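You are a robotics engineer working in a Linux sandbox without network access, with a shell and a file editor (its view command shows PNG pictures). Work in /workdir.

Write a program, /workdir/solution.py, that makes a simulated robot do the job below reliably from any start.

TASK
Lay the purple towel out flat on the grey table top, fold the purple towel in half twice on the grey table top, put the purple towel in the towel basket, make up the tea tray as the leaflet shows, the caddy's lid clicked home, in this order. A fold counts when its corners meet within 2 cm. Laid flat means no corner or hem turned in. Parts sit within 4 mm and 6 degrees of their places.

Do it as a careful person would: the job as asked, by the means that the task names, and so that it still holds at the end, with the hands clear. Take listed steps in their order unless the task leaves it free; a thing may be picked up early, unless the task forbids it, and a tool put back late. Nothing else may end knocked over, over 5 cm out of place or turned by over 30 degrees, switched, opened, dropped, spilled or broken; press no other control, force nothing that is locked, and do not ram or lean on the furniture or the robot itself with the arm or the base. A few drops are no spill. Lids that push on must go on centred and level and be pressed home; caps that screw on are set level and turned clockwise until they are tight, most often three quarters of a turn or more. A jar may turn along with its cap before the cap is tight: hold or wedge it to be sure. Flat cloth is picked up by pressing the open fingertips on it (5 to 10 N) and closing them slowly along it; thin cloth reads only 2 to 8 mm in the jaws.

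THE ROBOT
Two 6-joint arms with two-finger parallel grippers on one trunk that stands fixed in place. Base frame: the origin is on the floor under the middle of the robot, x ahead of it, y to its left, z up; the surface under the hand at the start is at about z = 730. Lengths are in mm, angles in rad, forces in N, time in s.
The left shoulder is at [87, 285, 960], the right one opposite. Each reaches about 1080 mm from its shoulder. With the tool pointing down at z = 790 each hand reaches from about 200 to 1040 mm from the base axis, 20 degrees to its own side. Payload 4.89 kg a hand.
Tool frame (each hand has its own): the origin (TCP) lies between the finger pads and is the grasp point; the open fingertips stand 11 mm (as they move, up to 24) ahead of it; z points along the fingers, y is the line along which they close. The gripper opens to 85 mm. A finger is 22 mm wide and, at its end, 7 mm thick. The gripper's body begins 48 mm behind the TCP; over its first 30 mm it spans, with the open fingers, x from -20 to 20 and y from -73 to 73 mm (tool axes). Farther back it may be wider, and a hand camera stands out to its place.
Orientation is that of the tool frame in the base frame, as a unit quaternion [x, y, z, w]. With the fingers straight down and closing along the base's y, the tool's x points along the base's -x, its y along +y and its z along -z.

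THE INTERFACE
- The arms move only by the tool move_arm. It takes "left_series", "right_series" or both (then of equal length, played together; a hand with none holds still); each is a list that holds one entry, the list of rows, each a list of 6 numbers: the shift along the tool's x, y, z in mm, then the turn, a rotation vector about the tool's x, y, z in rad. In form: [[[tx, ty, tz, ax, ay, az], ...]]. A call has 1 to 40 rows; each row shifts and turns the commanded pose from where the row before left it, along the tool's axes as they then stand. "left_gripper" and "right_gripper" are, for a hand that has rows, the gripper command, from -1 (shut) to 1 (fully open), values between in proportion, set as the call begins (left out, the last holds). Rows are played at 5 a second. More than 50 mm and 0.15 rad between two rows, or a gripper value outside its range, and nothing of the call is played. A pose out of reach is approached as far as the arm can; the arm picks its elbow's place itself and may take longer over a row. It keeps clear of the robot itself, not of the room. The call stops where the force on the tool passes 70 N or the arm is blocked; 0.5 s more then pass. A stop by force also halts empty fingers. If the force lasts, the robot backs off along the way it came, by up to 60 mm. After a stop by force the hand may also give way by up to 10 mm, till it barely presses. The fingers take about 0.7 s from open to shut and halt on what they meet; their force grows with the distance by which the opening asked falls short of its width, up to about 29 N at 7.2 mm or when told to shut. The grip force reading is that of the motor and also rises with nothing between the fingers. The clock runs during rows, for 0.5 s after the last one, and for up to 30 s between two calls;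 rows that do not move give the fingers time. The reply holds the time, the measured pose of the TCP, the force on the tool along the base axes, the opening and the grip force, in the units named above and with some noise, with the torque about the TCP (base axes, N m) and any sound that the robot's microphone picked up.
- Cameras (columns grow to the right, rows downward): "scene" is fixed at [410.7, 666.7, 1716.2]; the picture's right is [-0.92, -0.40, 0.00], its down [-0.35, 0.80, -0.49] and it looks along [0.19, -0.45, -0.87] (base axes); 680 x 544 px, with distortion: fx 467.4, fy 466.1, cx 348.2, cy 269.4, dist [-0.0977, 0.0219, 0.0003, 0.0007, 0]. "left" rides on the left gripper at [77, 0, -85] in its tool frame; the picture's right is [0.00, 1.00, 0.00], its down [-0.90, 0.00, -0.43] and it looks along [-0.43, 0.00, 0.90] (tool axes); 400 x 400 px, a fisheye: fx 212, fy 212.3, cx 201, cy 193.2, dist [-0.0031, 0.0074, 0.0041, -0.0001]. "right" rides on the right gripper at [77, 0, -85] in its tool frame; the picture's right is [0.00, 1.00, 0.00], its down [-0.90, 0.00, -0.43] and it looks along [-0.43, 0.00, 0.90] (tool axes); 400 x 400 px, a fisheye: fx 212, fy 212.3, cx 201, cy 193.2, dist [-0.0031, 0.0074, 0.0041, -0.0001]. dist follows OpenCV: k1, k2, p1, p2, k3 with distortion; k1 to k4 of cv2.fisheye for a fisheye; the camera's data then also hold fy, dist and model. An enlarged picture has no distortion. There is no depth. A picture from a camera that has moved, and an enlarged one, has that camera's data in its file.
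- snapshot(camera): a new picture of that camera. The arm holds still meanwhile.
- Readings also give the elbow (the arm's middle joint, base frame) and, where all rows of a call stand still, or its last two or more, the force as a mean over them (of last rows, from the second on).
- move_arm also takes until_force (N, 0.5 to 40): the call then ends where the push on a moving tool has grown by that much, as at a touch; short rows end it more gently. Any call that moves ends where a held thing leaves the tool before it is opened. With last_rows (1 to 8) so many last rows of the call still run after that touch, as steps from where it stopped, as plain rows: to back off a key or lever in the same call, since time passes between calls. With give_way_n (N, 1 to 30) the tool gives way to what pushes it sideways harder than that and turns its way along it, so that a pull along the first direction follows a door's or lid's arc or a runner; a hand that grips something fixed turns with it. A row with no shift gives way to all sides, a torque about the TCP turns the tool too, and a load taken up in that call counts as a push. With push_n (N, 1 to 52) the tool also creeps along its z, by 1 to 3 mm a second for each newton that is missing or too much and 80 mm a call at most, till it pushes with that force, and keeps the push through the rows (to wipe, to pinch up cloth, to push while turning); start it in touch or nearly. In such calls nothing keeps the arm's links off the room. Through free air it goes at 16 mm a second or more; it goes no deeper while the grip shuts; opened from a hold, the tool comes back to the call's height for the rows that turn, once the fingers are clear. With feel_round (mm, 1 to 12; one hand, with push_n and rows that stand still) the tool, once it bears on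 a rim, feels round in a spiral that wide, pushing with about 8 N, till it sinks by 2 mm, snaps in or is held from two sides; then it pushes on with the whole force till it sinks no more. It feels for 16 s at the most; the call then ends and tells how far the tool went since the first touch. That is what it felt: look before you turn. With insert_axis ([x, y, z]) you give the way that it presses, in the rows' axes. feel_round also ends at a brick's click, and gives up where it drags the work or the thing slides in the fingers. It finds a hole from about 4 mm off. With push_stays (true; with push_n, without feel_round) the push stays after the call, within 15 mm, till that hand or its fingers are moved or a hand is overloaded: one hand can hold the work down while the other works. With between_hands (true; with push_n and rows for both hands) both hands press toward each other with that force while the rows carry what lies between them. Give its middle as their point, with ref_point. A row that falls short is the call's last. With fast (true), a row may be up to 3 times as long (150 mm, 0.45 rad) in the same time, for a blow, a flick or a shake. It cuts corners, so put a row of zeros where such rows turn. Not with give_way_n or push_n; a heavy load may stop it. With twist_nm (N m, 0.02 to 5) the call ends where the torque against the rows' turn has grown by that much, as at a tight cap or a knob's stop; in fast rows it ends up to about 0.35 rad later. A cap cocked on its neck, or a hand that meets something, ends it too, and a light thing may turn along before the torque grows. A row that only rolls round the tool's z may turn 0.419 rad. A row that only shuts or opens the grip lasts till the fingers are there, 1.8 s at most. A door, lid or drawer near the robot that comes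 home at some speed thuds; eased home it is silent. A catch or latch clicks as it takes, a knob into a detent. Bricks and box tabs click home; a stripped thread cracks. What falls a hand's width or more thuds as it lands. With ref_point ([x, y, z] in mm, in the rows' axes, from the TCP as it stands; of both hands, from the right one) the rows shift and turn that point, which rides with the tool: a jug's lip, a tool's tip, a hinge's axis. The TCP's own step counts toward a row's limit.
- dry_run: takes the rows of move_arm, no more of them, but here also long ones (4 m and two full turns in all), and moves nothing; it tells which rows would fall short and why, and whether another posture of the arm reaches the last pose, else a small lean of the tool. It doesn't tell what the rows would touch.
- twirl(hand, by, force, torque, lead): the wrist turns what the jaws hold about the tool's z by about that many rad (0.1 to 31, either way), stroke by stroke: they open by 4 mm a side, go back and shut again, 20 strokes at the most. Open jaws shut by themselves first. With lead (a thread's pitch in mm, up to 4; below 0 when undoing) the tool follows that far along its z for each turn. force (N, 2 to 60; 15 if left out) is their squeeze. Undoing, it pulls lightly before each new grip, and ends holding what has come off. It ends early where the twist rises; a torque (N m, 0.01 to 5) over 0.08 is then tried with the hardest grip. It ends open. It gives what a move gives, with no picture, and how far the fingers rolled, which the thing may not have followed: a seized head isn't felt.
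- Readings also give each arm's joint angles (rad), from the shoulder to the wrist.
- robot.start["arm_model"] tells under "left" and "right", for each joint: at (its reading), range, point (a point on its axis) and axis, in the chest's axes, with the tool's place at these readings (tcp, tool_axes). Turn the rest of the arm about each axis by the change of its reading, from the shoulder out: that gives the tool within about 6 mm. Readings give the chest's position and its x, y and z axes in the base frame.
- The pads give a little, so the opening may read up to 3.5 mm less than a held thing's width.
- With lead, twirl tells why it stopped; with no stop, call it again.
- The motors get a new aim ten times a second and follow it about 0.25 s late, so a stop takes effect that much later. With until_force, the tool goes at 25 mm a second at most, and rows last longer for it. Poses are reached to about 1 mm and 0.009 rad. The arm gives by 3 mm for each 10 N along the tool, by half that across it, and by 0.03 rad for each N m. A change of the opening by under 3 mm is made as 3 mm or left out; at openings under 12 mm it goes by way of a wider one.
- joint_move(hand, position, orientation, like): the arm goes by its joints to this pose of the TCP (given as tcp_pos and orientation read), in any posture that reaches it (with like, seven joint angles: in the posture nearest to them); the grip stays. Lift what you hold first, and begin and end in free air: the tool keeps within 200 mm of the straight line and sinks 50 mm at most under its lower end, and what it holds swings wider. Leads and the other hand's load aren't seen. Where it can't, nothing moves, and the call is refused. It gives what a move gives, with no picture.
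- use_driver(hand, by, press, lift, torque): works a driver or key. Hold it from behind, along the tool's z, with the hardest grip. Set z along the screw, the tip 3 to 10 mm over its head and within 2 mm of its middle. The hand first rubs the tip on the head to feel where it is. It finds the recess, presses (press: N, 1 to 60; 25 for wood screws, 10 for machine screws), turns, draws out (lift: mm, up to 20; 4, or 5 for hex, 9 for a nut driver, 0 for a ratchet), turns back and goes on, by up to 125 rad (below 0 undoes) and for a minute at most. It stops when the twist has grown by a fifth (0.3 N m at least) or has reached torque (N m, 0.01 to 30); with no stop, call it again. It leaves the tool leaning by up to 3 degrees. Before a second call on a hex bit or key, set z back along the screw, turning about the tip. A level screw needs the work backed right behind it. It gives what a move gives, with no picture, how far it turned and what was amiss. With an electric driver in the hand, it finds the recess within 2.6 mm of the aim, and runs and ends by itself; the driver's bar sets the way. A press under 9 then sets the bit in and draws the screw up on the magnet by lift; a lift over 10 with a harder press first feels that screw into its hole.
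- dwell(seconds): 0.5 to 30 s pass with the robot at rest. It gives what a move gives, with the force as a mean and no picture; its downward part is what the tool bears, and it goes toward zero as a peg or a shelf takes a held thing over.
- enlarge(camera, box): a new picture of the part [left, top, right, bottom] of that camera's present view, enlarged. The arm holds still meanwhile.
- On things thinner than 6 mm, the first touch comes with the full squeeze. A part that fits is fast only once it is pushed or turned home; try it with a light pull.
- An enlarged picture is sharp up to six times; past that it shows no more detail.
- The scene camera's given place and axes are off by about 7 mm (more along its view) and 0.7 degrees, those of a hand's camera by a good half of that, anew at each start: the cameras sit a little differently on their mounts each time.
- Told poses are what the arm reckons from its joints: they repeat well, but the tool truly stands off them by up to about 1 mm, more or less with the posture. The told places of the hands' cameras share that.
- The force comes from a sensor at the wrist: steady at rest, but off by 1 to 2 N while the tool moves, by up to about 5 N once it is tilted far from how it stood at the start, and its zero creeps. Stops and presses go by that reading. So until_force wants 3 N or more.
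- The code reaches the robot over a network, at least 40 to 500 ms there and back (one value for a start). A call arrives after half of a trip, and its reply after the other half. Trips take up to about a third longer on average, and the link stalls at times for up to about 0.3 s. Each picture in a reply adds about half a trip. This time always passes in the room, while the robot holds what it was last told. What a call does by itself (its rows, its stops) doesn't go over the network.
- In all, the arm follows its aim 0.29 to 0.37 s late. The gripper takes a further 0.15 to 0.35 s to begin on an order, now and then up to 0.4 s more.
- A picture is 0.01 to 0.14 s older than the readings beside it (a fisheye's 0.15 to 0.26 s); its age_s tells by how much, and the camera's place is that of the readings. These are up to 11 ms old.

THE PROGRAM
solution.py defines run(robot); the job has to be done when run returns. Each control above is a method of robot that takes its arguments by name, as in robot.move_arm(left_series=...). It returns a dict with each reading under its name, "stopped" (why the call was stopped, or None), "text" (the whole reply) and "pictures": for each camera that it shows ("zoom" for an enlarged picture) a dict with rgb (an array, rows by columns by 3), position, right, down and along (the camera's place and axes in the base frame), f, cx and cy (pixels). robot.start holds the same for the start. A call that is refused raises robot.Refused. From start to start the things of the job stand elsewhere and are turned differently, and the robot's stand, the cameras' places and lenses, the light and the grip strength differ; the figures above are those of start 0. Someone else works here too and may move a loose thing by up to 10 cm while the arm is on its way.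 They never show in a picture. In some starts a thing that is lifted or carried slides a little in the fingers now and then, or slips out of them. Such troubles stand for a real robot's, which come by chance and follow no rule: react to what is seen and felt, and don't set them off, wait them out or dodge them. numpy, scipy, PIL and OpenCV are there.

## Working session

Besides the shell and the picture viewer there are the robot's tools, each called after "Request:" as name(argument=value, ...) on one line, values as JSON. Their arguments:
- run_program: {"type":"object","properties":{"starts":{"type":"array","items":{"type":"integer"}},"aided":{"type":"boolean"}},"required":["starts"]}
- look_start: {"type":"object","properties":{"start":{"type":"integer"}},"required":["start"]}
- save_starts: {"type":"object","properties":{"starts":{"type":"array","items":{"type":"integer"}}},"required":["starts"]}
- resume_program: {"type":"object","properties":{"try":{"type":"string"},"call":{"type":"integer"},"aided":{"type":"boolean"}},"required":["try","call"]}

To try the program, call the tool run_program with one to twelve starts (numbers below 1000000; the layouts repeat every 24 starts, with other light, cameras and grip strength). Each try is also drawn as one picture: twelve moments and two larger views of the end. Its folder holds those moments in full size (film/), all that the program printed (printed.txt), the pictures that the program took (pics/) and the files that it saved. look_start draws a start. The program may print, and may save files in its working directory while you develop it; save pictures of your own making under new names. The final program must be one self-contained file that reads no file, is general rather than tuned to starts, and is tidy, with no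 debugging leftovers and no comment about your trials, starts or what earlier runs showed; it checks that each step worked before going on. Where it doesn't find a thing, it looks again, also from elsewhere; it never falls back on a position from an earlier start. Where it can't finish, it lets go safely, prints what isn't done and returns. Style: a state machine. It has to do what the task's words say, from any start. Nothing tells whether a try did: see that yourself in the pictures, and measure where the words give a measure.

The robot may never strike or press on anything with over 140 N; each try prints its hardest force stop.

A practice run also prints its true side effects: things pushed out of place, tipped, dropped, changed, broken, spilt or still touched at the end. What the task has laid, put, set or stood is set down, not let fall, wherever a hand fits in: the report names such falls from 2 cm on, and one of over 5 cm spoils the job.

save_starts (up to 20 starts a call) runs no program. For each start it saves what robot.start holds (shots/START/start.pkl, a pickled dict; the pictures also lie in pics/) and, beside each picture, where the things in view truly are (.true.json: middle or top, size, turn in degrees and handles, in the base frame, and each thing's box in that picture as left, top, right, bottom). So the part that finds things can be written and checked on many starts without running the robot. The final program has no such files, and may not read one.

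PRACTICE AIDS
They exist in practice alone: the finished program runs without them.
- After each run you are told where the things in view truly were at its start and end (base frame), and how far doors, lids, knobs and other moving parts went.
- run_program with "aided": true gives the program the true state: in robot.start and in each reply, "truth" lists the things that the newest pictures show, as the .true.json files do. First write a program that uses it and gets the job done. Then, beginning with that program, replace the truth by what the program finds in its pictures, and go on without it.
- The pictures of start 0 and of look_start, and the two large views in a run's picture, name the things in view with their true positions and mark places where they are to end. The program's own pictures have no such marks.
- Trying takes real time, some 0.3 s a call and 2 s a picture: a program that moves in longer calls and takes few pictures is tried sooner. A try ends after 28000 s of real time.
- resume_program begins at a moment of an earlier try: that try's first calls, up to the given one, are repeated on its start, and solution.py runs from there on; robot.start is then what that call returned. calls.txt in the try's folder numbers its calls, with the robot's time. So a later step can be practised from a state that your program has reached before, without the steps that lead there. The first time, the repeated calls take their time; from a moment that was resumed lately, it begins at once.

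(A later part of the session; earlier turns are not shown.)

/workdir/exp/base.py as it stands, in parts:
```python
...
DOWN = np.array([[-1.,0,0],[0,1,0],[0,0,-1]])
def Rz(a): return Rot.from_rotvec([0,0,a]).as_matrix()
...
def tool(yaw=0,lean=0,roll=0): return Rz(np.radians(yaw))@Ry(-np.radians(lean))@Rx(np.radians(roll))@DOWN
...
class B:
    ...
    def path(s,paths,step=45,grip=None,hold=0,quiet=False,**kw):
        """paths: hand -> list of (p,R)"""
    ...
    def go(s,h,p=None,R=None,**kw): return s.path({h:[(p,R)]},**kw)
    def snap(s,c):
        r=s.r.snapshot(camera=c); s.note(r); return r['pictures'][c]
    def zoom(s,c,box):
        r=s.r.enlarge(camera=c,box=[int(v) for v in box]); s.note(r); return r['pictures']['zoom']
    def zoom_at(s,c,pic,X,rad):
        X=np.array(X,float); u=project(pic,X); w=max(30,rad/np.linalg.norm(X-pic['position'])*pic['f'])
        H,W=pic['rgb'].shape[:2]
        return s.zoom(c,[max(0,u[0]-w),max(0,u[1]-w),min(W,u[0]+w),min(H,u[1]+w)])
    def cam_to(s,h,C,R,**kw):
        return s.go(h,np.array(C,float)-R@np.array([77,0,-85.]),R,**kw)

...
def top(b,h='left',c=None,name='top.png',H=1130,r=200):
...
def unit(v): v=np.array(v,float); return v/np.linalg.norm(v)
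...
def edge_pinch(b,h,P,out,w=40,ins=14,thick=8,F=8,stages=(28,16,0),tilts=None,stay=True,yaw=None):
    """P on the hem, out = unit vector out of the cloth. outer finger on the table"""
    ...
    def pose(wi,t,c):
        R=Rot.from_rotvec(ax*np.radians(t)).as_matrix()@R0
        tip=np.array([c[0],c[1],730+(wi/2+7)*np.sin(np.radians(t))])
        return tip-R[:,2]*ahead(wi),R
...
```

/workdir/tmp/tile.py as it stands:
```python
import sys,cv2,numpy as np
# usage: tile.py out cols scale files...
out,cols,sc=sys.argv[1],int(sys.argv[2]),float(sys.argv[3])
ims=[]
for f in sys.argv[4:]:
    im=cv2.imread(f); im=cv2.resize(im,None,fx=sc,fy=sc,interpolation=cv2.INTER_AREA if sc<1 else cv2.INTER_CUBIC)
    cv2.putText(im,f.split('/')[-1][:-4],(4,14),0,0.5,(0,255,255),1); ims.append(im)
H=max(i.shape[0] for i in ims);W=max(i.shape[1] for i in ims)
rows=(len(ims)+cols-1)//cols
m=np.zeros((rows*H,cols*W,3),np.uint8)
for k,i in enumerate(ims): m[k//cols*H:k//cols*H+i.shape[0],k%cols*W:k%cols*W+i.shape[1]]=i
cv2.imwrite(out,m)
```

View /workdir/tmp/a.png

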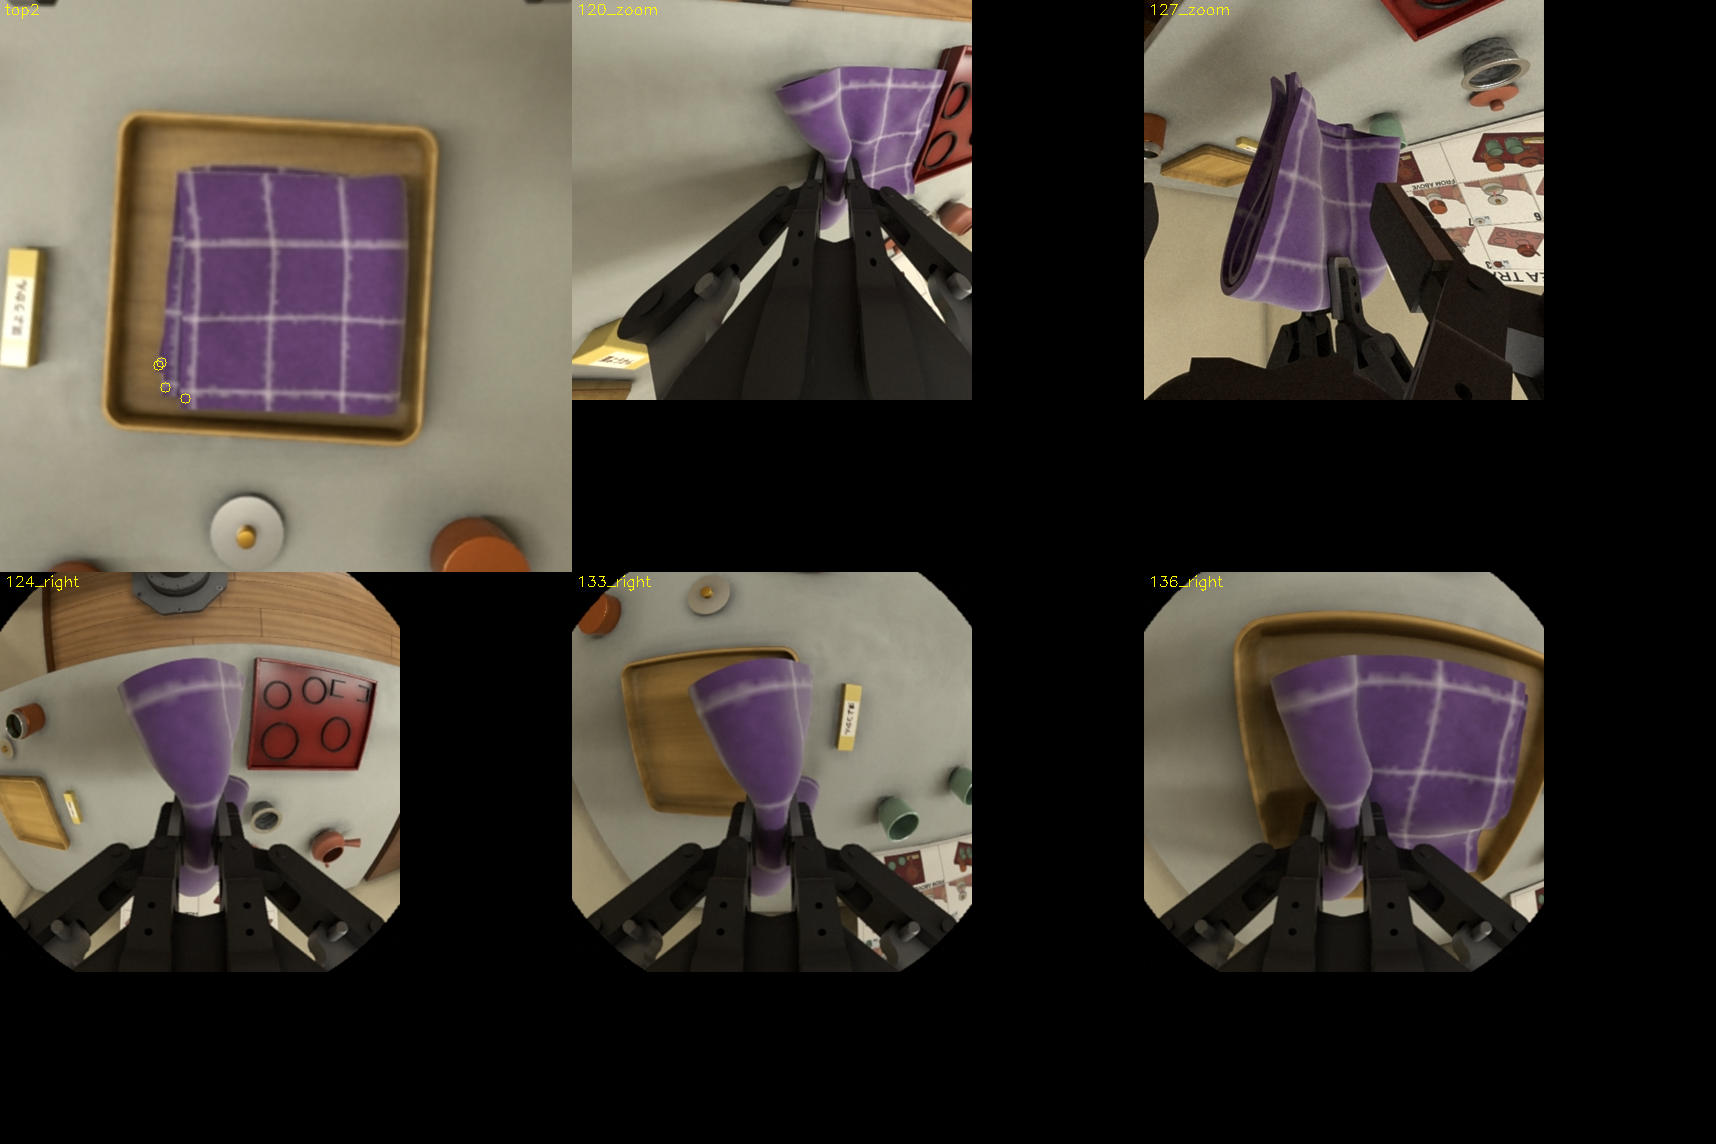

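```bash
cd /workdir; cat >> exp/base.py <<'E'
def gaps(b,label=''):
    b.snap('right'); k=np.array(b.truth['purple towel']['own_corners']); d=k[:,None,:2]-k[None,:,:2]
    print(label,'corners',k.astype(int).tolist(),'max gap',round(np.linalg.norm(d,axis=2).max(),1))
E
cat > exp/e9.py <<'E'
def run(robot):
    b=B(robot)
    ey=unit([22,314]); ex=np.array([ey[1],-ey[0]]); a=np.degrees(np.arctan2(ex[1],ex[0]))
    b.go('right',[550,0,900],tool(0),quiet=True)
    edge_pinch(b,'right',[600,-20],-ey,w=50,ins=17,thick=15,stages=(30,0))
    S=b.pose['right'][0]
    T=lambda yaw,t: tool(yaw,0,t)
    b.path({'right':[(S+[0,0,25],T(a,35)),(S+[0,15,70],T(a,50)),(S+[0,45,130],T(a,40)),(S+[0,60,220],T(a,30))]},step=25,hold=1)
    gaps(b,'hang')
    b.go('right',[779,-350,960],T(-3,40),step=40)
    b.go('right',[779,-350,880],T(-3,45),step=30)
    gaps(b,'touch')
    b.path({'right':[([778,-390,840],T(-3,50)),([777,-415,805],T(-3,45)),([776,-425,780],T(-3,30))]},step=20)
    gaps(b,'laid')
    b.path({'right':[([776,-445,776],T(-3,25))]},step=20)
    gaps(b,'dragged')
    b.path({'right':[([776,-425,776],None),([776,-445,776],None),([776,-425,776],None),([776,-440,772],None)]},step=20)
    gaps(b,'wiggled')
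    b.go('right',grip=40,hold=2)
    b.go('right',b.pose['right'][0]+[0,-10,90])
    k=top(b,'right',name='top2.png'); gaps(b,'end')
E
cat exp/base.py exp/e9.py > solution.py
```

```text
(no output)
```

Request:
resume_program(try="011_start12", call=85, aided=true)

```text
start 12: the program ran to its end; ended at 127 s after 23 calls; force stops 0; side effects: none; picture: runs/013_start12/film.png
truly, at the start (base frame, mm): purple towel middle [625.0, 20.0, 750.0], its own corners [[524.0, 44.0, 734.0], [593.0, -53.0, 733.0], [632.0, -109.0, 737.0], [709.0, 156.0, 739.0]], 34% lying open; grey table top top [858.0, -30.0, 730.0], turned -90.0 degrees; chaki basket top [779.0, -388.0, 734.0], turned -93.0 degrees; lacquer tea tray middle [600.0, 270.0, 740.0], turned -94.0 degrees; clay teapot middle [902.0, 382.0, 762.0], turned -170.0 degrees; tea strainer middle [782.0, 182.0, 749.0], turned 176.0 degrees; clay teapot lid middle [903.0, 159.0, 744.0], turned -88.0 degrees; copper caddy middle [553.0, -242.0, 762.0], turned -40.0 degrees; inner caddy lid middle [604.0, -373.0, 739.0], turned -38.0 degrees; celadon cup middle [856.0, 14.0, 758.0], turned 114.0 degrees; celadon cup middle [901.0, -127.0, 758.0], turned 179.0 degrees; wrapped sweet middle [758.0, -218.0, 738.0], turned -4.0 degrees; outer caddy lid middle [585.0, -529.0, 745.0], turned 78.0 degrees; towel basket middle [779.0, -388.0, 744.0], turned -93.0 degrees
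truly, at the end (base frame, mm): purple towel middle [775.0, -389.0, 752.0], its own corners [[736.0, -343.0, 737.0], [699.0, -323.0, 762.0], [701.0, -320.0, 748.0], [698.0, -328.0, 743.0]], 22% lying open; grey table top top [858.0, -30.0, 730.0], turned -90.0 degrees; chaki basket top [779.0, -388.0, 734.0], turned -93.0 degrees; lacquer tea tray middle [600.0, 270.0, 740.0], turned -94.0 degrees; clay teapot middle [902.0, 382.0, 762.0], turned -170.0 degrees; tea strainer middle [782.0, 182.0, 749.0], turned 176.0 degrees; clay teapot lid middle [903.0, 159.0, 744.0], turned -88.0 degrees; copper caddy middle [552.0, -252.0, 762.0], turned -42.0 degrees; inner caddy lid middle [604.0, -373.0, 739.0], turned -38.0 degrees; celadon cup middle [856.0, 14.0, 758.0], turned 114.0 degrees; celadon cup middle [901.0, -127.0, 758.0], turned 179.0 degrees; wrapped sweet middle [758.0, -218.0, 738.0], turned -4.0 degrees; outer caddy lid middle [585.0, -529.0, 745.0], turned 78.0 degrees; towel basket middle [779.0, -388.0, 744.0], turned -93.0 degrees
[104.8 6.3s] right aim [600.8  -8.2 761.5] at [601.3, -6.7, 757.3] F [-0.6, -2.8, 8.4] w 50.8 gf 1.4 stop None []
[106.3 8.1s] right aim [6.018e+02 6.000e-01 7.573e+02] at [601.9, -0.1, 758.9] F [-0.9, -3.6, 7.2] w 30.4 gf 2.1 stop None []
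   moment [-0.1, 0.06, 0.02]
[108.8 11.0s] right aim [602.6  10.3 758.9] at [602.4, 10.9, 761.2] F [-0.3, 0.7, 8.0] w 16.8 gf 25.5 stop None []
   moment [0.21, 0.12, 0.07]
[111.8 15.9s] right aim [602.4  70.9 981.2] at [603.3, 73.3, 977.4] F [0.3, 0.1, 0.3] w 16.4 gf 25.6 stop None []
SHORT right
hang corners [[576, 69, 803], [537, 100, 843], [549, 89, 821], [553, 81, 816]] max gap 49.8
[114.9 14.0s] right aim [ 779. -350.  960.] at [778.3, -350.7, 960.9] F [0.6, 1.2, 0.9] w 15.6 gf 24.1 stop None []
[116.1 5.8s] right aim [ 779. -350.  880.] at [778.0, -351.0, 881.2] F [0.3, 0.7, 0.7] w 15.6 gf 23.3 stop None []
touch corners [[755, -336, 737], [719, -314, 752], [725, -316, 737], [723, -326, 737]] max gap 42.2
[118.4 12.5s] right aim [ 776. -425.  780.] at [775.3, -426.6, 780.6] F [0.8, 1.3, 1.5] w 16.0 gf 24.3 stop None []
laid corners [[752, -334, 737], [715, -303, 761], [716, -302, 746], [712, -310, 741]] max gap 48.3
[119.5 6.6s] right aim [ 776. -445.  776.] at [774.9, -445.5, 777.6] F [0.9, 1.3, 2.0] w 16.0 gf 24.6 stop None []
dragged corners [[743, -345, 737], [708, -323, 764], [707, -322, 751], [703, -330, 745]] max gap 42.7
[121.0 8.7s] right aim [ 776. -440.  772.] at [775.2, -441.2, 773.4] F [0.4, 2.1, 2.8] w 16.0 gf 24.8 stop None []
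wiggled corners [[736, -343, 737], [702, -323, 764], [702, -321, 752], [698, -329, 746]] max gap 40.5
[122.9 10.1s] right aim [ 776. -440.  772.] at [775.1, -440.8, 772.7] F [0.1, 0.7, 1.2] w 40.0 gf 0.1 stop None []
[124.2 4.8s] right aim [ 776. -450.  862.] at [775.1, -450.8, 863.1] F [-0.3, 0.6, 0.5] w 40.0 gf 0.3 stop None []
TOWEL {'centre': [775.0, -389.0, 752.0], 'top_z': 787.0, 'own_corners': [[736.0, -343.0, 737.0], [699.0, -323.0, 762.0], [701.0, -320.0, 748.0], [698.0, -328.0, 743.0]], 'lies_open': 0.22} sides [41. 49. 14. 10.]
end corners [[736, -343, 737], [699, -323, 762], [701, -320, 748], [698, -328, 743]] max gap 42.1
```

```bash
cd /workdir; P=$(ls -d runs/* | tail -1); python3 tmp/tile.py tmp/a.png 4 0.8 $P/top2.png $(ls $P/pics/*right.png | tail -7|head -3)
```

```text
(no output)
```

View /workdir/tmp/a.png

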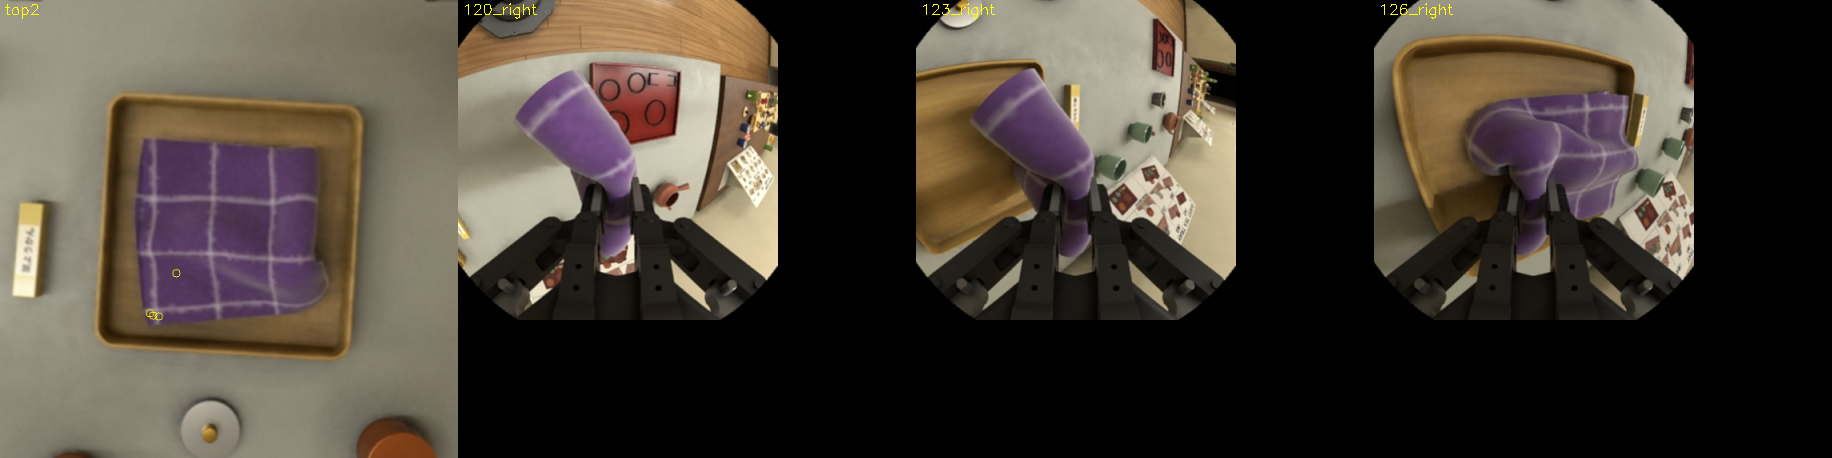

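```bash
cd /workdir; cat > exp/e9.py <<'E'
def run(robot):
    b=B(robot)
    ey=unit([22,314]); ex=np.array([ey[1],-ey[0]]); a=np.degrees(np.arctan2(ex[1],ex[0]))
    b.go('right',[550,0,900],tool(60),quiet=True)
    P=np.array([520,142])-60*ey
    edge_pinch(b,'right',P,-ex,w=56,ins=20,thick=15,stages=(38,22,0),yaw=a+90)
    gaps(b,'pinched')
    S=b.pose['right'][0]
    b.path({'right':[(S+[10,0,50],tool(a+90)),(S+[45,0,130],None),(S+[70,0,230],None)]},step=25,hold=1)
    gaps(b,'hang')
    y=-388+20
    b.go('right',[830,y,980],tool(87),step=40)
    b.go('right',[830,y,890],None,step=30)
    gaps(b,'touch')
    b.path({'right':[([790,y+2,850],None),([750,y+4,805],None),([728,y+5,775],None)]},step=20)
    gaps(b,'laid')
    b.go('right',grip=40,hold=2)
    b.go('right',b.pose['right'][0]+[0,0,90])
    k=top(b,'right',name='top2.png'); gaps(b,'end')
E
cat exp/base.py exp/e9.py > solution.py
```

```text
(no output)
```

Request:
resume_program(try="011_start12", call=85, aided=true)

```text
start 12: the program ran to its end; ended at 127 s after 21 calls; force stops 0; side effects: none; picture: runs/014_start12/film.png
truly, at the start (base frame, mm): purple towel middle [625.0, 20.0, 750.0], its own corners [[524.0, 44.0, 734.0], [593.0, -53.0, 733.0], [632.0, -109.0, 737.0], [709.0, 156.0, 739.0]], 34% lying open; grey table top top [858.0, -30.0, 730.0], turned -90.0 degrees; chaki basket top [779.0, -388.0, 734.0], turned -93.0 degrees; lacquer tea tray middle [600.0, 270.0, 740.0], turned -94.0 degrees; clay teapot middle [902.0, 382.0, 762.0], turned -170.0 degrees; tea strainer middle [782.0, 182.0, 749.0], turned 176.0 degrees; clay teapot lid middle [903.0, 159.0, 744.0], turned -88.0 degrees; copper caddy middle [553.0, -242.0, 762.0], turned -40.0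 degrees; inner caddy lid middle [604.0, -373.0, 739.0], turned -38.0 degrees; celadon cup middle [856.0, 14.0, 758.0], turned 114.0 degrees; celadon cup middle [901.0, -127.0, 758.0], turned 179.0 degrees; wrapped sweet middle [758.0, -218.0, 738.0], turned -4.0 degrees; outer caddy lid middle [585.0, -529.0, 745.0], turned 78.0 degrees; towel basket middle [779.0, -388.0, 744.0], turned -93.0 degrees
truly, at the end (base frame, mm): purple towel middle [768.0, -378.0, 748.0], its own corners [[719.0, -293.0, 737.0], [697.0, -311.0, 757.0], [701.0, -295.0, 744.0], [698.0, -298.0, 737.0]], 25% lying open; grey table top top [858.0, -30.0, 730.0], turned -90.0 degrees; chaki basket top [779.0, -388.0, 734.0], turned -93.0 degrees; lacquer tea tray middle [600.0, 270.0, 740.0], turned -94.0 degrees; clay teapot middle [902.0, 382.0, 762.0], turned -170.0 degrees; tea strainer middle [782.0, 182.0, 749.0], turned 176.0 degrees; clay teapot lid middle [903.0, 159.0, 744.0], turned -88.0 degrees; copper caddy middle [552.0, -252.0, 762.0], turned -42.0 degrees; inner caddy lid middle [604.0, -373.0, 739.0], turned -38.0 degrees; celadon cup middle [856.0, 14.0, 758.0], turned 114.0 degrees; celadon cup middle [901.0, -127.0, 758.0], turned 179.0 degrees; wrapped sweet middle [758.0, -218.0, 738.0], turned -4.0 degrees; outer caddy lid middle [585.0, -529.0, 745.0], turned 78.0 degrees; towel basket middle [779.0, -388.0, 744.0], turned -93.0 degrees
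[105.7 8.3s] right aim [531.3  81.1 760.5] at [532.9, 81.3, 756.3] F [-1.8, -1.9, 9.0] w 56.8 gf 1.5 stop None []
[107.1 6.8s] right aim [539.1  80.9 756.3] at [537.2, 81.6, 759.1] F [-3.0, -0.7, 8.5] w 38.4 gf 2.3 stop None []
   moment [0.03, 0.33, 0.06]
[108.5 7.0s] right aim [544.3  81.1 759.1] at [545.4, 80.6, 758.9] F [0.8, -0.6, 7.0] w 21.2 gf 5.5 stop None []
   moment [-0.08, 0.2, -0.02]
[110.5 9.9s] right aim [552.1  80.1 758.9] at [551.7, 80.7, 761.4] F [-1.0, 0.5, 8.4] w 14.4 gf 24.4 stop None []
   moment [-0.03, 0.03, 0.0]
pinched corners [[531, 136, 741], [553, 124, 785], [530, 132, 758], [528, 129, 750]] max gap 25.5
[113.8 13.6s] right aim [621.7  80.7 991.4] at [623.6, 80.1, 987.4] F [0.2, -0.1, -0.3] w 12.8 gf 20.5 stop None []
SHORT right
hang corners [[604, 141, 969], [643, 120, 1008], [605, 134, 989], [600, 131, 982]] max gap 44.4
[117.2 11.9s] right aim [ 830. -368.  980.] at [829.8, -367.5, 980.0] F [0.4, 0.6, 0.8] w 12.8 gf 20.4 stop None []
[118.4 4.8s] right aim [ 830. -368.  890.] at [830.0, -367.6, 890.5] F [0.0, 0.3, -0.4] w 12.8 gf 20.5 stop None []
touch corners [[810, -307, 871], [849, -328, 912], [811, -314, 891], [806, -317, 884]] max gap 44.4
[120.9 9.8s] right aim [ 728. -363.  775.] at [729.0, -362.6, 777.2] F [0.8, -0.2, 5.0] w 13.2 gf 20.4 stop None []
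laid corners [[706, -305, 748], [752, -330, 801], [705, -314, 783], [700, -318, 777]] max gap 53.4
[122.8 10.1s] right aim [ 728. -363.  775.] at [728.8, -362.6, 775.5] F [-0.1, 0.2, 2.2] w 40.0 gf 0.0 stop None []
[123.8 3.8s] right aim [ 728. -363.  865.] at [727.8, -363.0, 865.0] F [0.9, 0.1, 0.3] w 40.0 gf 0.0 stop None []
TOWEL {'centre': [768.0, -378.0, 748.0], 'top_z': 770.0, 'own_corners': [[719.0, -293.0, 737.0], [697.0, -311.0, 757.0], [701.0, -295.0, 744.0], [698.0, -298.0, 737.0]], 'lies_open': 0.25} sides [22. 35. 21.  8.]
end corners [[719, -293, 737], [697, -311, 757], [701, -295, 744], [698, -298, 737]] max gap 28.4
```

```bash
cd /workdir; P=$(ls -d runs/* | tail -1); python3 tmp/tile.py tmp/a.png 5 0.8 $P/top2.png $(ls $P/pics/*right.png | tail -6|head -4)
```

```text
(no output)
```

View /workdir/tmp/a.png

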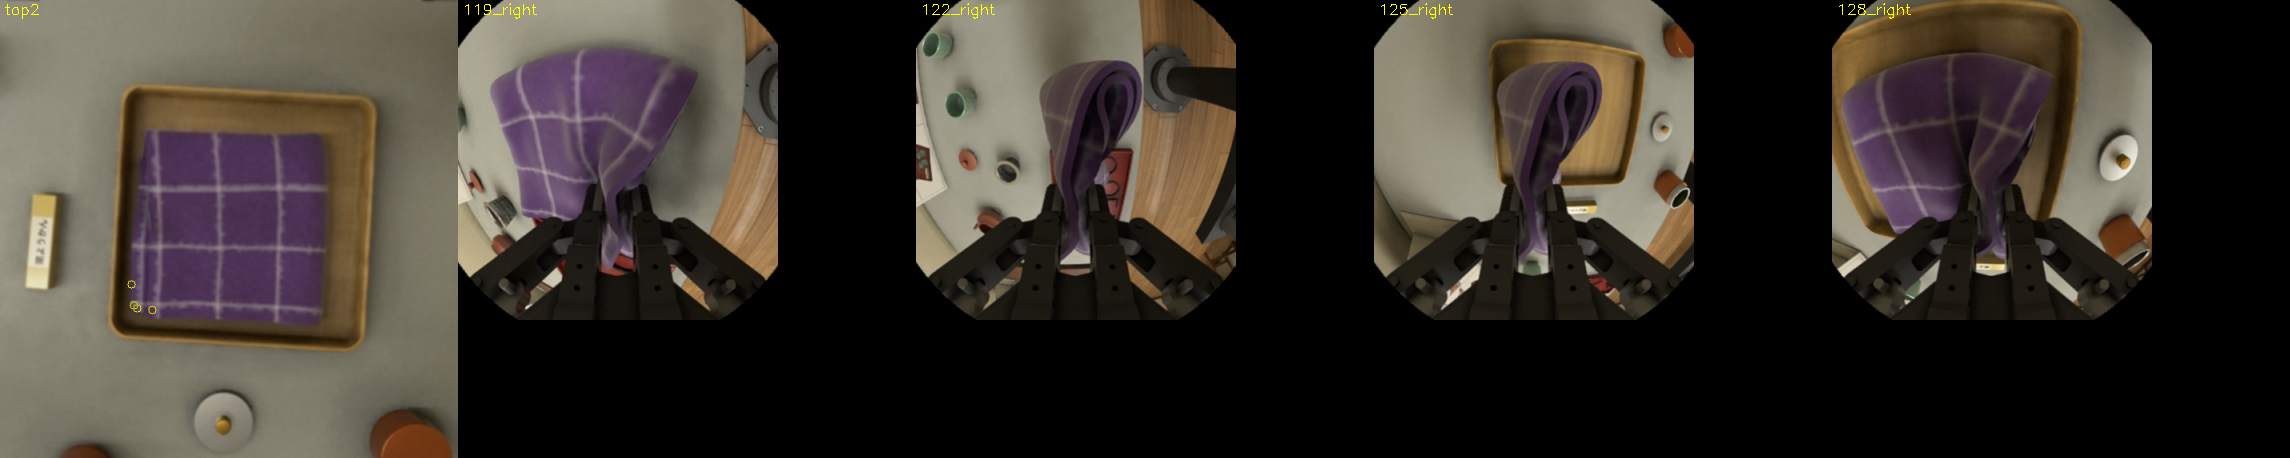

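```bash
cd /workdir; sed -n '86,98p' runs/014_start12/calls.txt; cat > exp/e10.py <<'E'
def run(robot):
    b=B(robot)
    y=-80
    b.go('right',[690,y,960],tool(90),step=40)
    R=Rz(np.radians(-90))@tool(0,38)
    b.cam_to('left',[610,y+330,850],R)
    def side(l):
        p=b.snap('left'); b.zoom_at('left',p,[630,y+70,790],120); gaps(b,l)
    b.go('right',[690,y,890],None,step=30); side('touch')
    b.path({'right':[([650,y,850],None)]},step=20); side('a')
    b.path({'right':[([610,y,805],None)]},step=20); side('b')
    b.path({'right':[([590,y,785],None)]},step=20); side('c')
    b.go('right',grip=24,hold=2); side('d')
    b.go('right',[575,y,785],grip=50,hold=2); side('e')
    b.go('right',b.pose['right'][0]+[0,0,90]); side('f')
E
cat exp/base.py exp/e10.py > solution.py
```

```text
86 101.5 s move_arm
87 103.0 s move_arm
88 104.0 s move_arm
89 105.7 s move_arm
90 107.1 s move_arm
91 108.5 s move_arm
92 110.5 s move_arm
93 110.6 s snapshot
94 113.8 s move_arm
95 113.9 s snapshot
96 117.2 s move_arm
97 118.4 s move_arm
98 118.4 s snapshot
```

Request:
resume_program(try="014_start12", call=95, aided=true)

```text
start 12: the program ran to its end; ended at 130 s after 30 calls; force stops 0; side effects: none; picture: runs/015_start12/film.png
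truly, at the start (base frame, mm): purple towel middle [625.0, 20.0, 750.0], its own corners [[524.0, 44.0, 734.0], [593.0, -53.0, 733.0], [632.0, -109.0, 737.0], [709.0, 156.0, 739.0]], 34% lying open; grey table top top [858.0, -30.0, 730.0], turned -90.0 degrees; chaki basket top [779.0, -388.0, 734.0], turned -93.0 degrees; lacquer tea tray middle [600.0, 270.0, 740.0], turned -94.0 degrees; clay teapot middle [902.0, 382.0, 762.0], turned -170.0 degrees; tea strainer middle [782.0, 182.0, 749.0], turned 176.0 degrees; clay teapot lid middle [903.0, 159.0, 744.0], turned -88.0 degrees; copper caddy middle [553.0, -242.0, 762.0], turned -40.0 degrees; inner caddy lid middle [604.0, -373.0, 739.0], turned -38.0 degrees; celadon cup middle [856.0, 14.0, 758.0], turned 114.0 degrees; celadon cup middle [901.0, -127.0, 758.0], turned 179.0 degrees; wrapped sweet middle [758.0, -218.0, 738.0], turned -4.0 degrees; outer caddy lid middle [585.0, -529.0, 745.0], turned 78.0 degrees; towel basket middle [779.0, -388.0, 744.0], turned -93.0 degrees
truly, at the end (base frame, mm): purple towel middle [618.0, -93.0, 744.0], its own corners [[555.0, -11.0, 733.0], [542.0, -32.0, 753.0], [543.0, -17.0, 742.0], [540.0, -18.0, 733.0]], 25% lying open; grey table top top [858.0, -30.0, 730.0], turned -90.0 degrees; chaki basket top [779.0, -388.0, 734.0], turned -93.0 degrees; lacquer tea tray middle [600.0, 270.0, 740.0], turned -94.0 degrees; clay teapot middle [902.0, 382.0, 762.0], turned -170.0 degrees; tea strainer middle [782.0, 182.0, 749.0], turned 176.0 degrees; clay teapot lid middle [903.0, 159.0, 744.0], turned -88.0 degrees; copper caddy middle [552.0, -252.0, 762.0], turned -42.0 degrees; inner caddy lid middle [604.0, -373.0, 739.0], turned -38.0 degrees; celadon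 cup middle [856.0, 14.0, 758.0], turned 114.0 degrees; celadon cup middle [901.0, -127.0, 758.0], turned 179.0 degrees; wrapped sweet middle [758.0, -218.0, 738.0], turned -4.0 degrees; outer caddy lid middle [585.0, -529.0, 745.0], turned 78.0 degrees; towel basket middle [779.0, -388.0, 744.0], turned -93.0 degrees
[115.8 8.5s] right aim [690. -80. 960.] at [689.5, -79.5, 959.8] F [1.1, 0.1, -0.1] w 12.8 gf 20.6 stop None []
[119.0 12.5s] left aim [610.  137.  830.4] at [610.1, 136.5, 830.2] F [-1.0, 0.1, 1.1] w 84.8 gf 0.1 stop None []
[120.2 6.2s] right aim [690. -80. 890.] at [690.2, -79.4, 890.0] F [0.5, -0.3, 0.3] w 12.8 gf 20.2 stop None []
touch corners [[666, -20, 870], [707, -39, 911], [669, -26, 891], [664, -30, 883]] max gap 45.2
[121.7 5.6s] right aim [650. -80. 850.] at [649.9, -79.4, 850.2] F [0.5, 0.0, -0.1] w 12.8 gf 20.3 stop None []
a corners [[627, -20, 831], [668, -39, 872], [629, -26, 852], [624, -30, 844]] max gap 45.2
[123.3 6.3s] right aim [610. -80. 805.] at [610.6, -78.8, 805.7] F [0.8, 0.1, 0.7] w 12.8 gf 20.7 stop None []
b corners [[586, -20, 786], [628, -38, 827], [589, -26, 808], [584, -30, 800]] max gap 45.7
[124.6 5.1s] right aim [590. -80. 785.] at [590.9, -79.1, 785.4] F [0.6, 0.1, 1.5] w 12.8 gf 20.7 stop None []
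c corners [[563, -22, 764], [607, -39, 807], [567, -28, 790], [562, -32, 783]] max gap 47.2
[126.4 6.4s] right aim [590. -80. 785.] at [590.4, -79.5, 785.6] F [0.5, -0.3, 1.1] w 24.0 gf 0.0 stop None []
d corners [[558, -23, 759], [598, -35, 808], [565, -26, 791], [558, -32, 784]] max gap 41.8
[127.9 4.7s] right aim [575. -80. 785.] at [575.5, -79.5, 785.5] F [0.7, -0.2, 0.5] w 50.0 gf 0.0 stop None []
e corners [[555, -12, 733], [550, -36, 779], [544, -19, 764], [540, -19, 733]] max gap 24.5
[129.3 5.2s] right aim [575. -80. 875.] at [575.0, -79.7, 874.6] F [1.0, 0.2, 0.1] w 50.0 gf 0.0 stop None []
f corners [[555, -11, 733], [542, -32, 753], [543, -17, 742], [540, -18, 733]] max gap 24.7
```

```bash
cd /workdir; P=$(ls -d runs/* | tail -1); python3 - <<E
import cv2,glob,numpy as np
f=sorted(glob.glob('$P/pics/*zoom.png'))[-7:]
ims=[cv2.imread(x)[::-1,::-1] for x in f]+[np.zeros((400,400,3),np.uint8)]
cv2.imwrite('tmp/a.png',np.vstack([np.hstack(ims[:4]),np.hstack(ims[4:])]))
E
```

```text
(no output)
```

View /workdir/tmp/a.png

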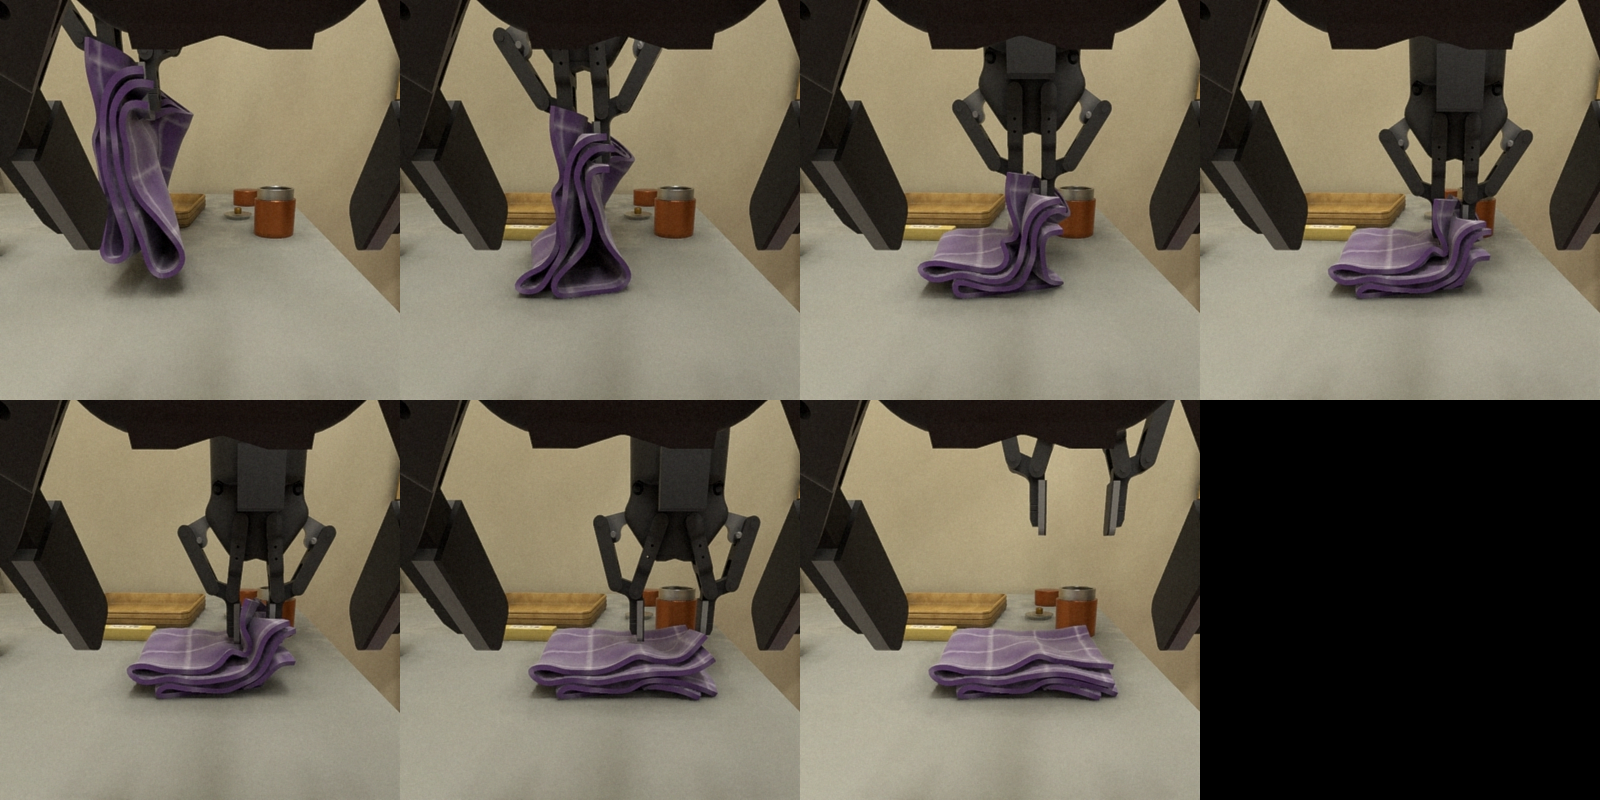

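```bash
cd /workdir; cat > exp/e11.py <<'E'
def run(robot):
    b=B(robot)
    b.go('right',[590,-30,900],tool(0),step=40,quiet=True)
    R=tool(0,38)
    b.go('left',[500,350,950],DOWN,quiet=True)
    edge_pinch(b,'right',[600,-16],np.array([0,1.]),w=56,ins=20,thick=15,stages=(38,22,0))
    b.cam_to('left',[330,60,860],tool(-25,38))
    def side(l):
        p=b.snap('left'); b.zoom_at('left',p,[540,-90,790],120); gaps(b,l)
    side('pinched')
    S=b.pose['right'][0].copy()
    arc=lambda d:(S+[0,-125*(1-np.cos(np.radians(d))),125*np.sin(np.radians(d))],tool(0))
    b.path({'right':[arc(d) for d in (20,40,60,80)]+[(S+[0,-115,170],None)]},step=25,hold=1); side('hang')
    S+=[0,10,0]
    b.path({'right':[(S+[0,-135,140],None),arc(90),arc(70)]},step=25); side('a')
    b.path({'right':[arc(55),arc(40)]},step=25); side('b')
    b.path({'right':[arc(25),arc(10)]},step=25); side('c')
    b.go('right',grip=26,hold=1); side('d')
    b.go('right',b.pose['right'][0]+[0,15,0],grip=50,hold=1); side('e')
    b.go('right',b.pose['right'][0]+[0,0,90]); side('f')
E
cat exp/base.py exp/e11.py > solution.py; cat > tmp/last8.py <<'E'
import cv2,glob,numpy as np,sys
P=sorted(glob.glob('/workdir/runs/*'))[-1]; n=int(sys.argv[1])
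f=sorted(glob.glob(P+'/pics/*zoom.png'))[-n:]
ims=[cv2.imread(x)[::-1,::-1] for x in f]+[np.zeros((400,400,3),np.uint8)]*8
cv2.imwrite('/workdir/tmp/a.png',np.vstack([np.hstack(ims[i:i+4]) for i in range(0,n,4)]))
E
```

```text
(no output)
```

Request:
resume_program(try="015_start12", call=125, aided=true)

```text
start 12: the program ran to its end; ended at 161 s after 40 calls; force stops 0; side effects: none; picture: runs/016_start12/film.png
truly, at the start (base frame, mm): purple towel middle [625.0, 20.0, 750.0], its own corners [[524.0, 44.0, 734.0], [593.0, -53.0, 733.0], [632.0, -109.0, 737.0], [709.0, 156.0, 739.0]], 34% lying open; grey table top top [858.0, -30.0, 730.0], turned -90.0 degrees; chaki basket top [779.0, -388.0, 734.0], turned -93.0 degrees; lacquer tea tray middle [600.0, 270.0, 740.0], turned -94.0 degrees; clay teapot middle [902.0, 382.0, 762.0], turned -170.0 degrees; tea strainer middle [782.0, 182.0, 749.0], turned 176.0 degrees; clay teapot lid middle [903.0, 159.0, 744.0], turned -88.0 degrees; copper caddy middle [553.0, -242.0, 762.0], turned -40.0 degrees; inner caddy lid middle [604.0, -373.0, 739.0], turned -38.0 degrees; celadon cup middle [856.0, 14.0, 758.0], turned 114.0 degrees; celadon cup middle [901.0, -127.0, 758.0], turned 179.0 degrees; wrapped sweet middle [758.0, -218.0, 738.0], turned -4.0 degrees; outer caddy lid middle [585.0, -529.0, 745.0], turned 78.0 degrees; towel basket middle [779.0, -388.0, 744.0], turned -93.0 degrees
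truly, at the end (base frame, mm): purple towel middle [616.0, -55.0, 744.0], its own corners [[568.0, 43.0, 733.0], [547.0, 5.0, 751.0], [554.0, 25.0, 744.0], [556.0, 38.0, 735.0]], 25% lying open; grey table top top [858.0, -30.0, 730.0], turned -90.0 degrees; chaki basket top [779.0, -388.0, 734.0], turned -93.0 degrees; lacquer tea tray middle [600.0, 270.0, 740.0], turned -94.0 degrees; clay teapot middle [902.0, 382.0, 762.0], turned -170.0 degrees; tea strainer middle [782.0, 182.0, 749.0], turned 176.0 degrees; clay teapot lid middle [903.0, 159.0, 744.0], turned -88.0 degrees; copper caddy middle [552.0, -252.0, 762.0], turned -42.0 degrees; inner caddy lid middle [604.0, -373.0, 739.0], turned -38.0 degrees; celadon cup middle [856.0, 14.0, 758.0], turned 114.0 degrees; celadon cup middle [901.0, -127.0, 758.0], turned 179.0 degrees; wrapped sweet middle [758.0, -218.0, 738.0], turned -4.0 degrees; outer caddy lid middle [585.0, -529.0, 745.0], turned 78.0 degrees; towel basket middle [779.0, -388.0, 744.0], turned -93.0 degrees
[139.9 6.8s] right aim [600.  -31.5 760.5] at [600.7, -32.1, 757.3] F [0.9, 0.3, 5.7] w 56.4 gf 1.5 stop None []
[141.3 6.5s] right aim [600.7 -38.3 757.3] at [601.1, -37.3, 759.0] F [-0.4, 1.6, 8.1] w 37.2 gf 1.4 stop None []
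   moment [-0.18, 0.06, -0.05]
[143.7 12.4s] right aim [601.1 -44.4 759. ] at [600.9, -44.6, 761.8] F [1.2, 0.6, 10.7] w 21.6 gf 5.1 stop None []
   moment [-0.15, 0.13, -0.06]
[145.1 9.4s] right aim [600.9 -51.4 761.8] at [600.5, -49.0, 764.2] F [-0.4, 2.4, 9.3] w 14.4 gf 26.4 stop None []
   moment [-0.07, 0.04, -0.01]
[147.6 14.5s] left aim [432.4  12.2 840.4] at [431.4, 12.5, 840.2] F [-0.1, -0.7, 0.8] w 84.8 gf 0.0 stop None []
pinched corners [[566, -25, 746], [552, -54, 783], [552, -35, 784], [548, -28, 774]] max gap 32.2
[150.9 16.9s] right aim [ 600.5 -164.   934.2] at [600.2, -165.7, 931.2] F [0.5, -0.3, -0.2] w 12.4 gf 21.9 stop None []
hang corners [[568, -136, 922], [553, -189, 943], [549, -171, 954], [549, -152, 949]] max gap 55.1
[152.7 8.9s] right aim [ 600.5 -121.2  881.7] at [600.3, -122.9, 877.8] F [0.8, -0.6, 0.2] w 12.4 gf 21.5 stop None []
SHORT right
a corners [[569, -93, 869], [553, -147, 890], [549, -128, 901], [549, -110, 896]] max gap 56.3
[154.4 9.8s] right aim [600.5 -68.2 844.5] at [600.7, -68.0, 845.2] F [0.2, -0.9, 0.7] w 12.4 gf 21.5 stop None []
b corners [[567, -40, 836], [553, -91, 857], [549, -73, 868], [550, -51, 862]] max gap 52.9
[156.0 9.0s] right aim [600.5 -40.9 785.9] at [601.2, -41.0, 786.5] F [-0.3, -0.4, 1.7] w 12.4 gf 21.2 stop None []
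c corners [[573, -10, 778], [552, -59, 799], [550, -43, 809], [550, -27, 806]] max gap 53.3
[157.7 7.6s] right aim [600.5 -40.9 785.9] at [601.3, -40.9, 786.4] F [-0.2, -0.1, 1.7] w 26.4 gf 0.2 stop None []
d corners [[568, -6, 786], [548, -50, 799], [553, -28, 807], [552, -17, 804]] max gap 48.3
[159.5 6.8s] right aim [600.5 -25.9 785.9] at [601.0, -25.7, 786.5] F [0.8, -0.1, 0.6] w 50.4 gf 0.0 stop None []
e corners [[559, 10, 783], [545, -20, 790], [551, 0, 792], [550, 8, 786]] max gap 33.1
[160.7 4.8s] right aim [600.5 -25.9 875.9] at [600.8, -25.8, 876.5] F [1.0, 0.6, 0.2] w 50.4 gf 0.0 stop None []
f corners [[568, 43, 733], [547, 5, 751], [554, 25, 744], [556, 38, 735]] max gap 43.4
```

```bash
cd /workdir; python3 tmp/last8.py 8
```

```text
(no output)
```

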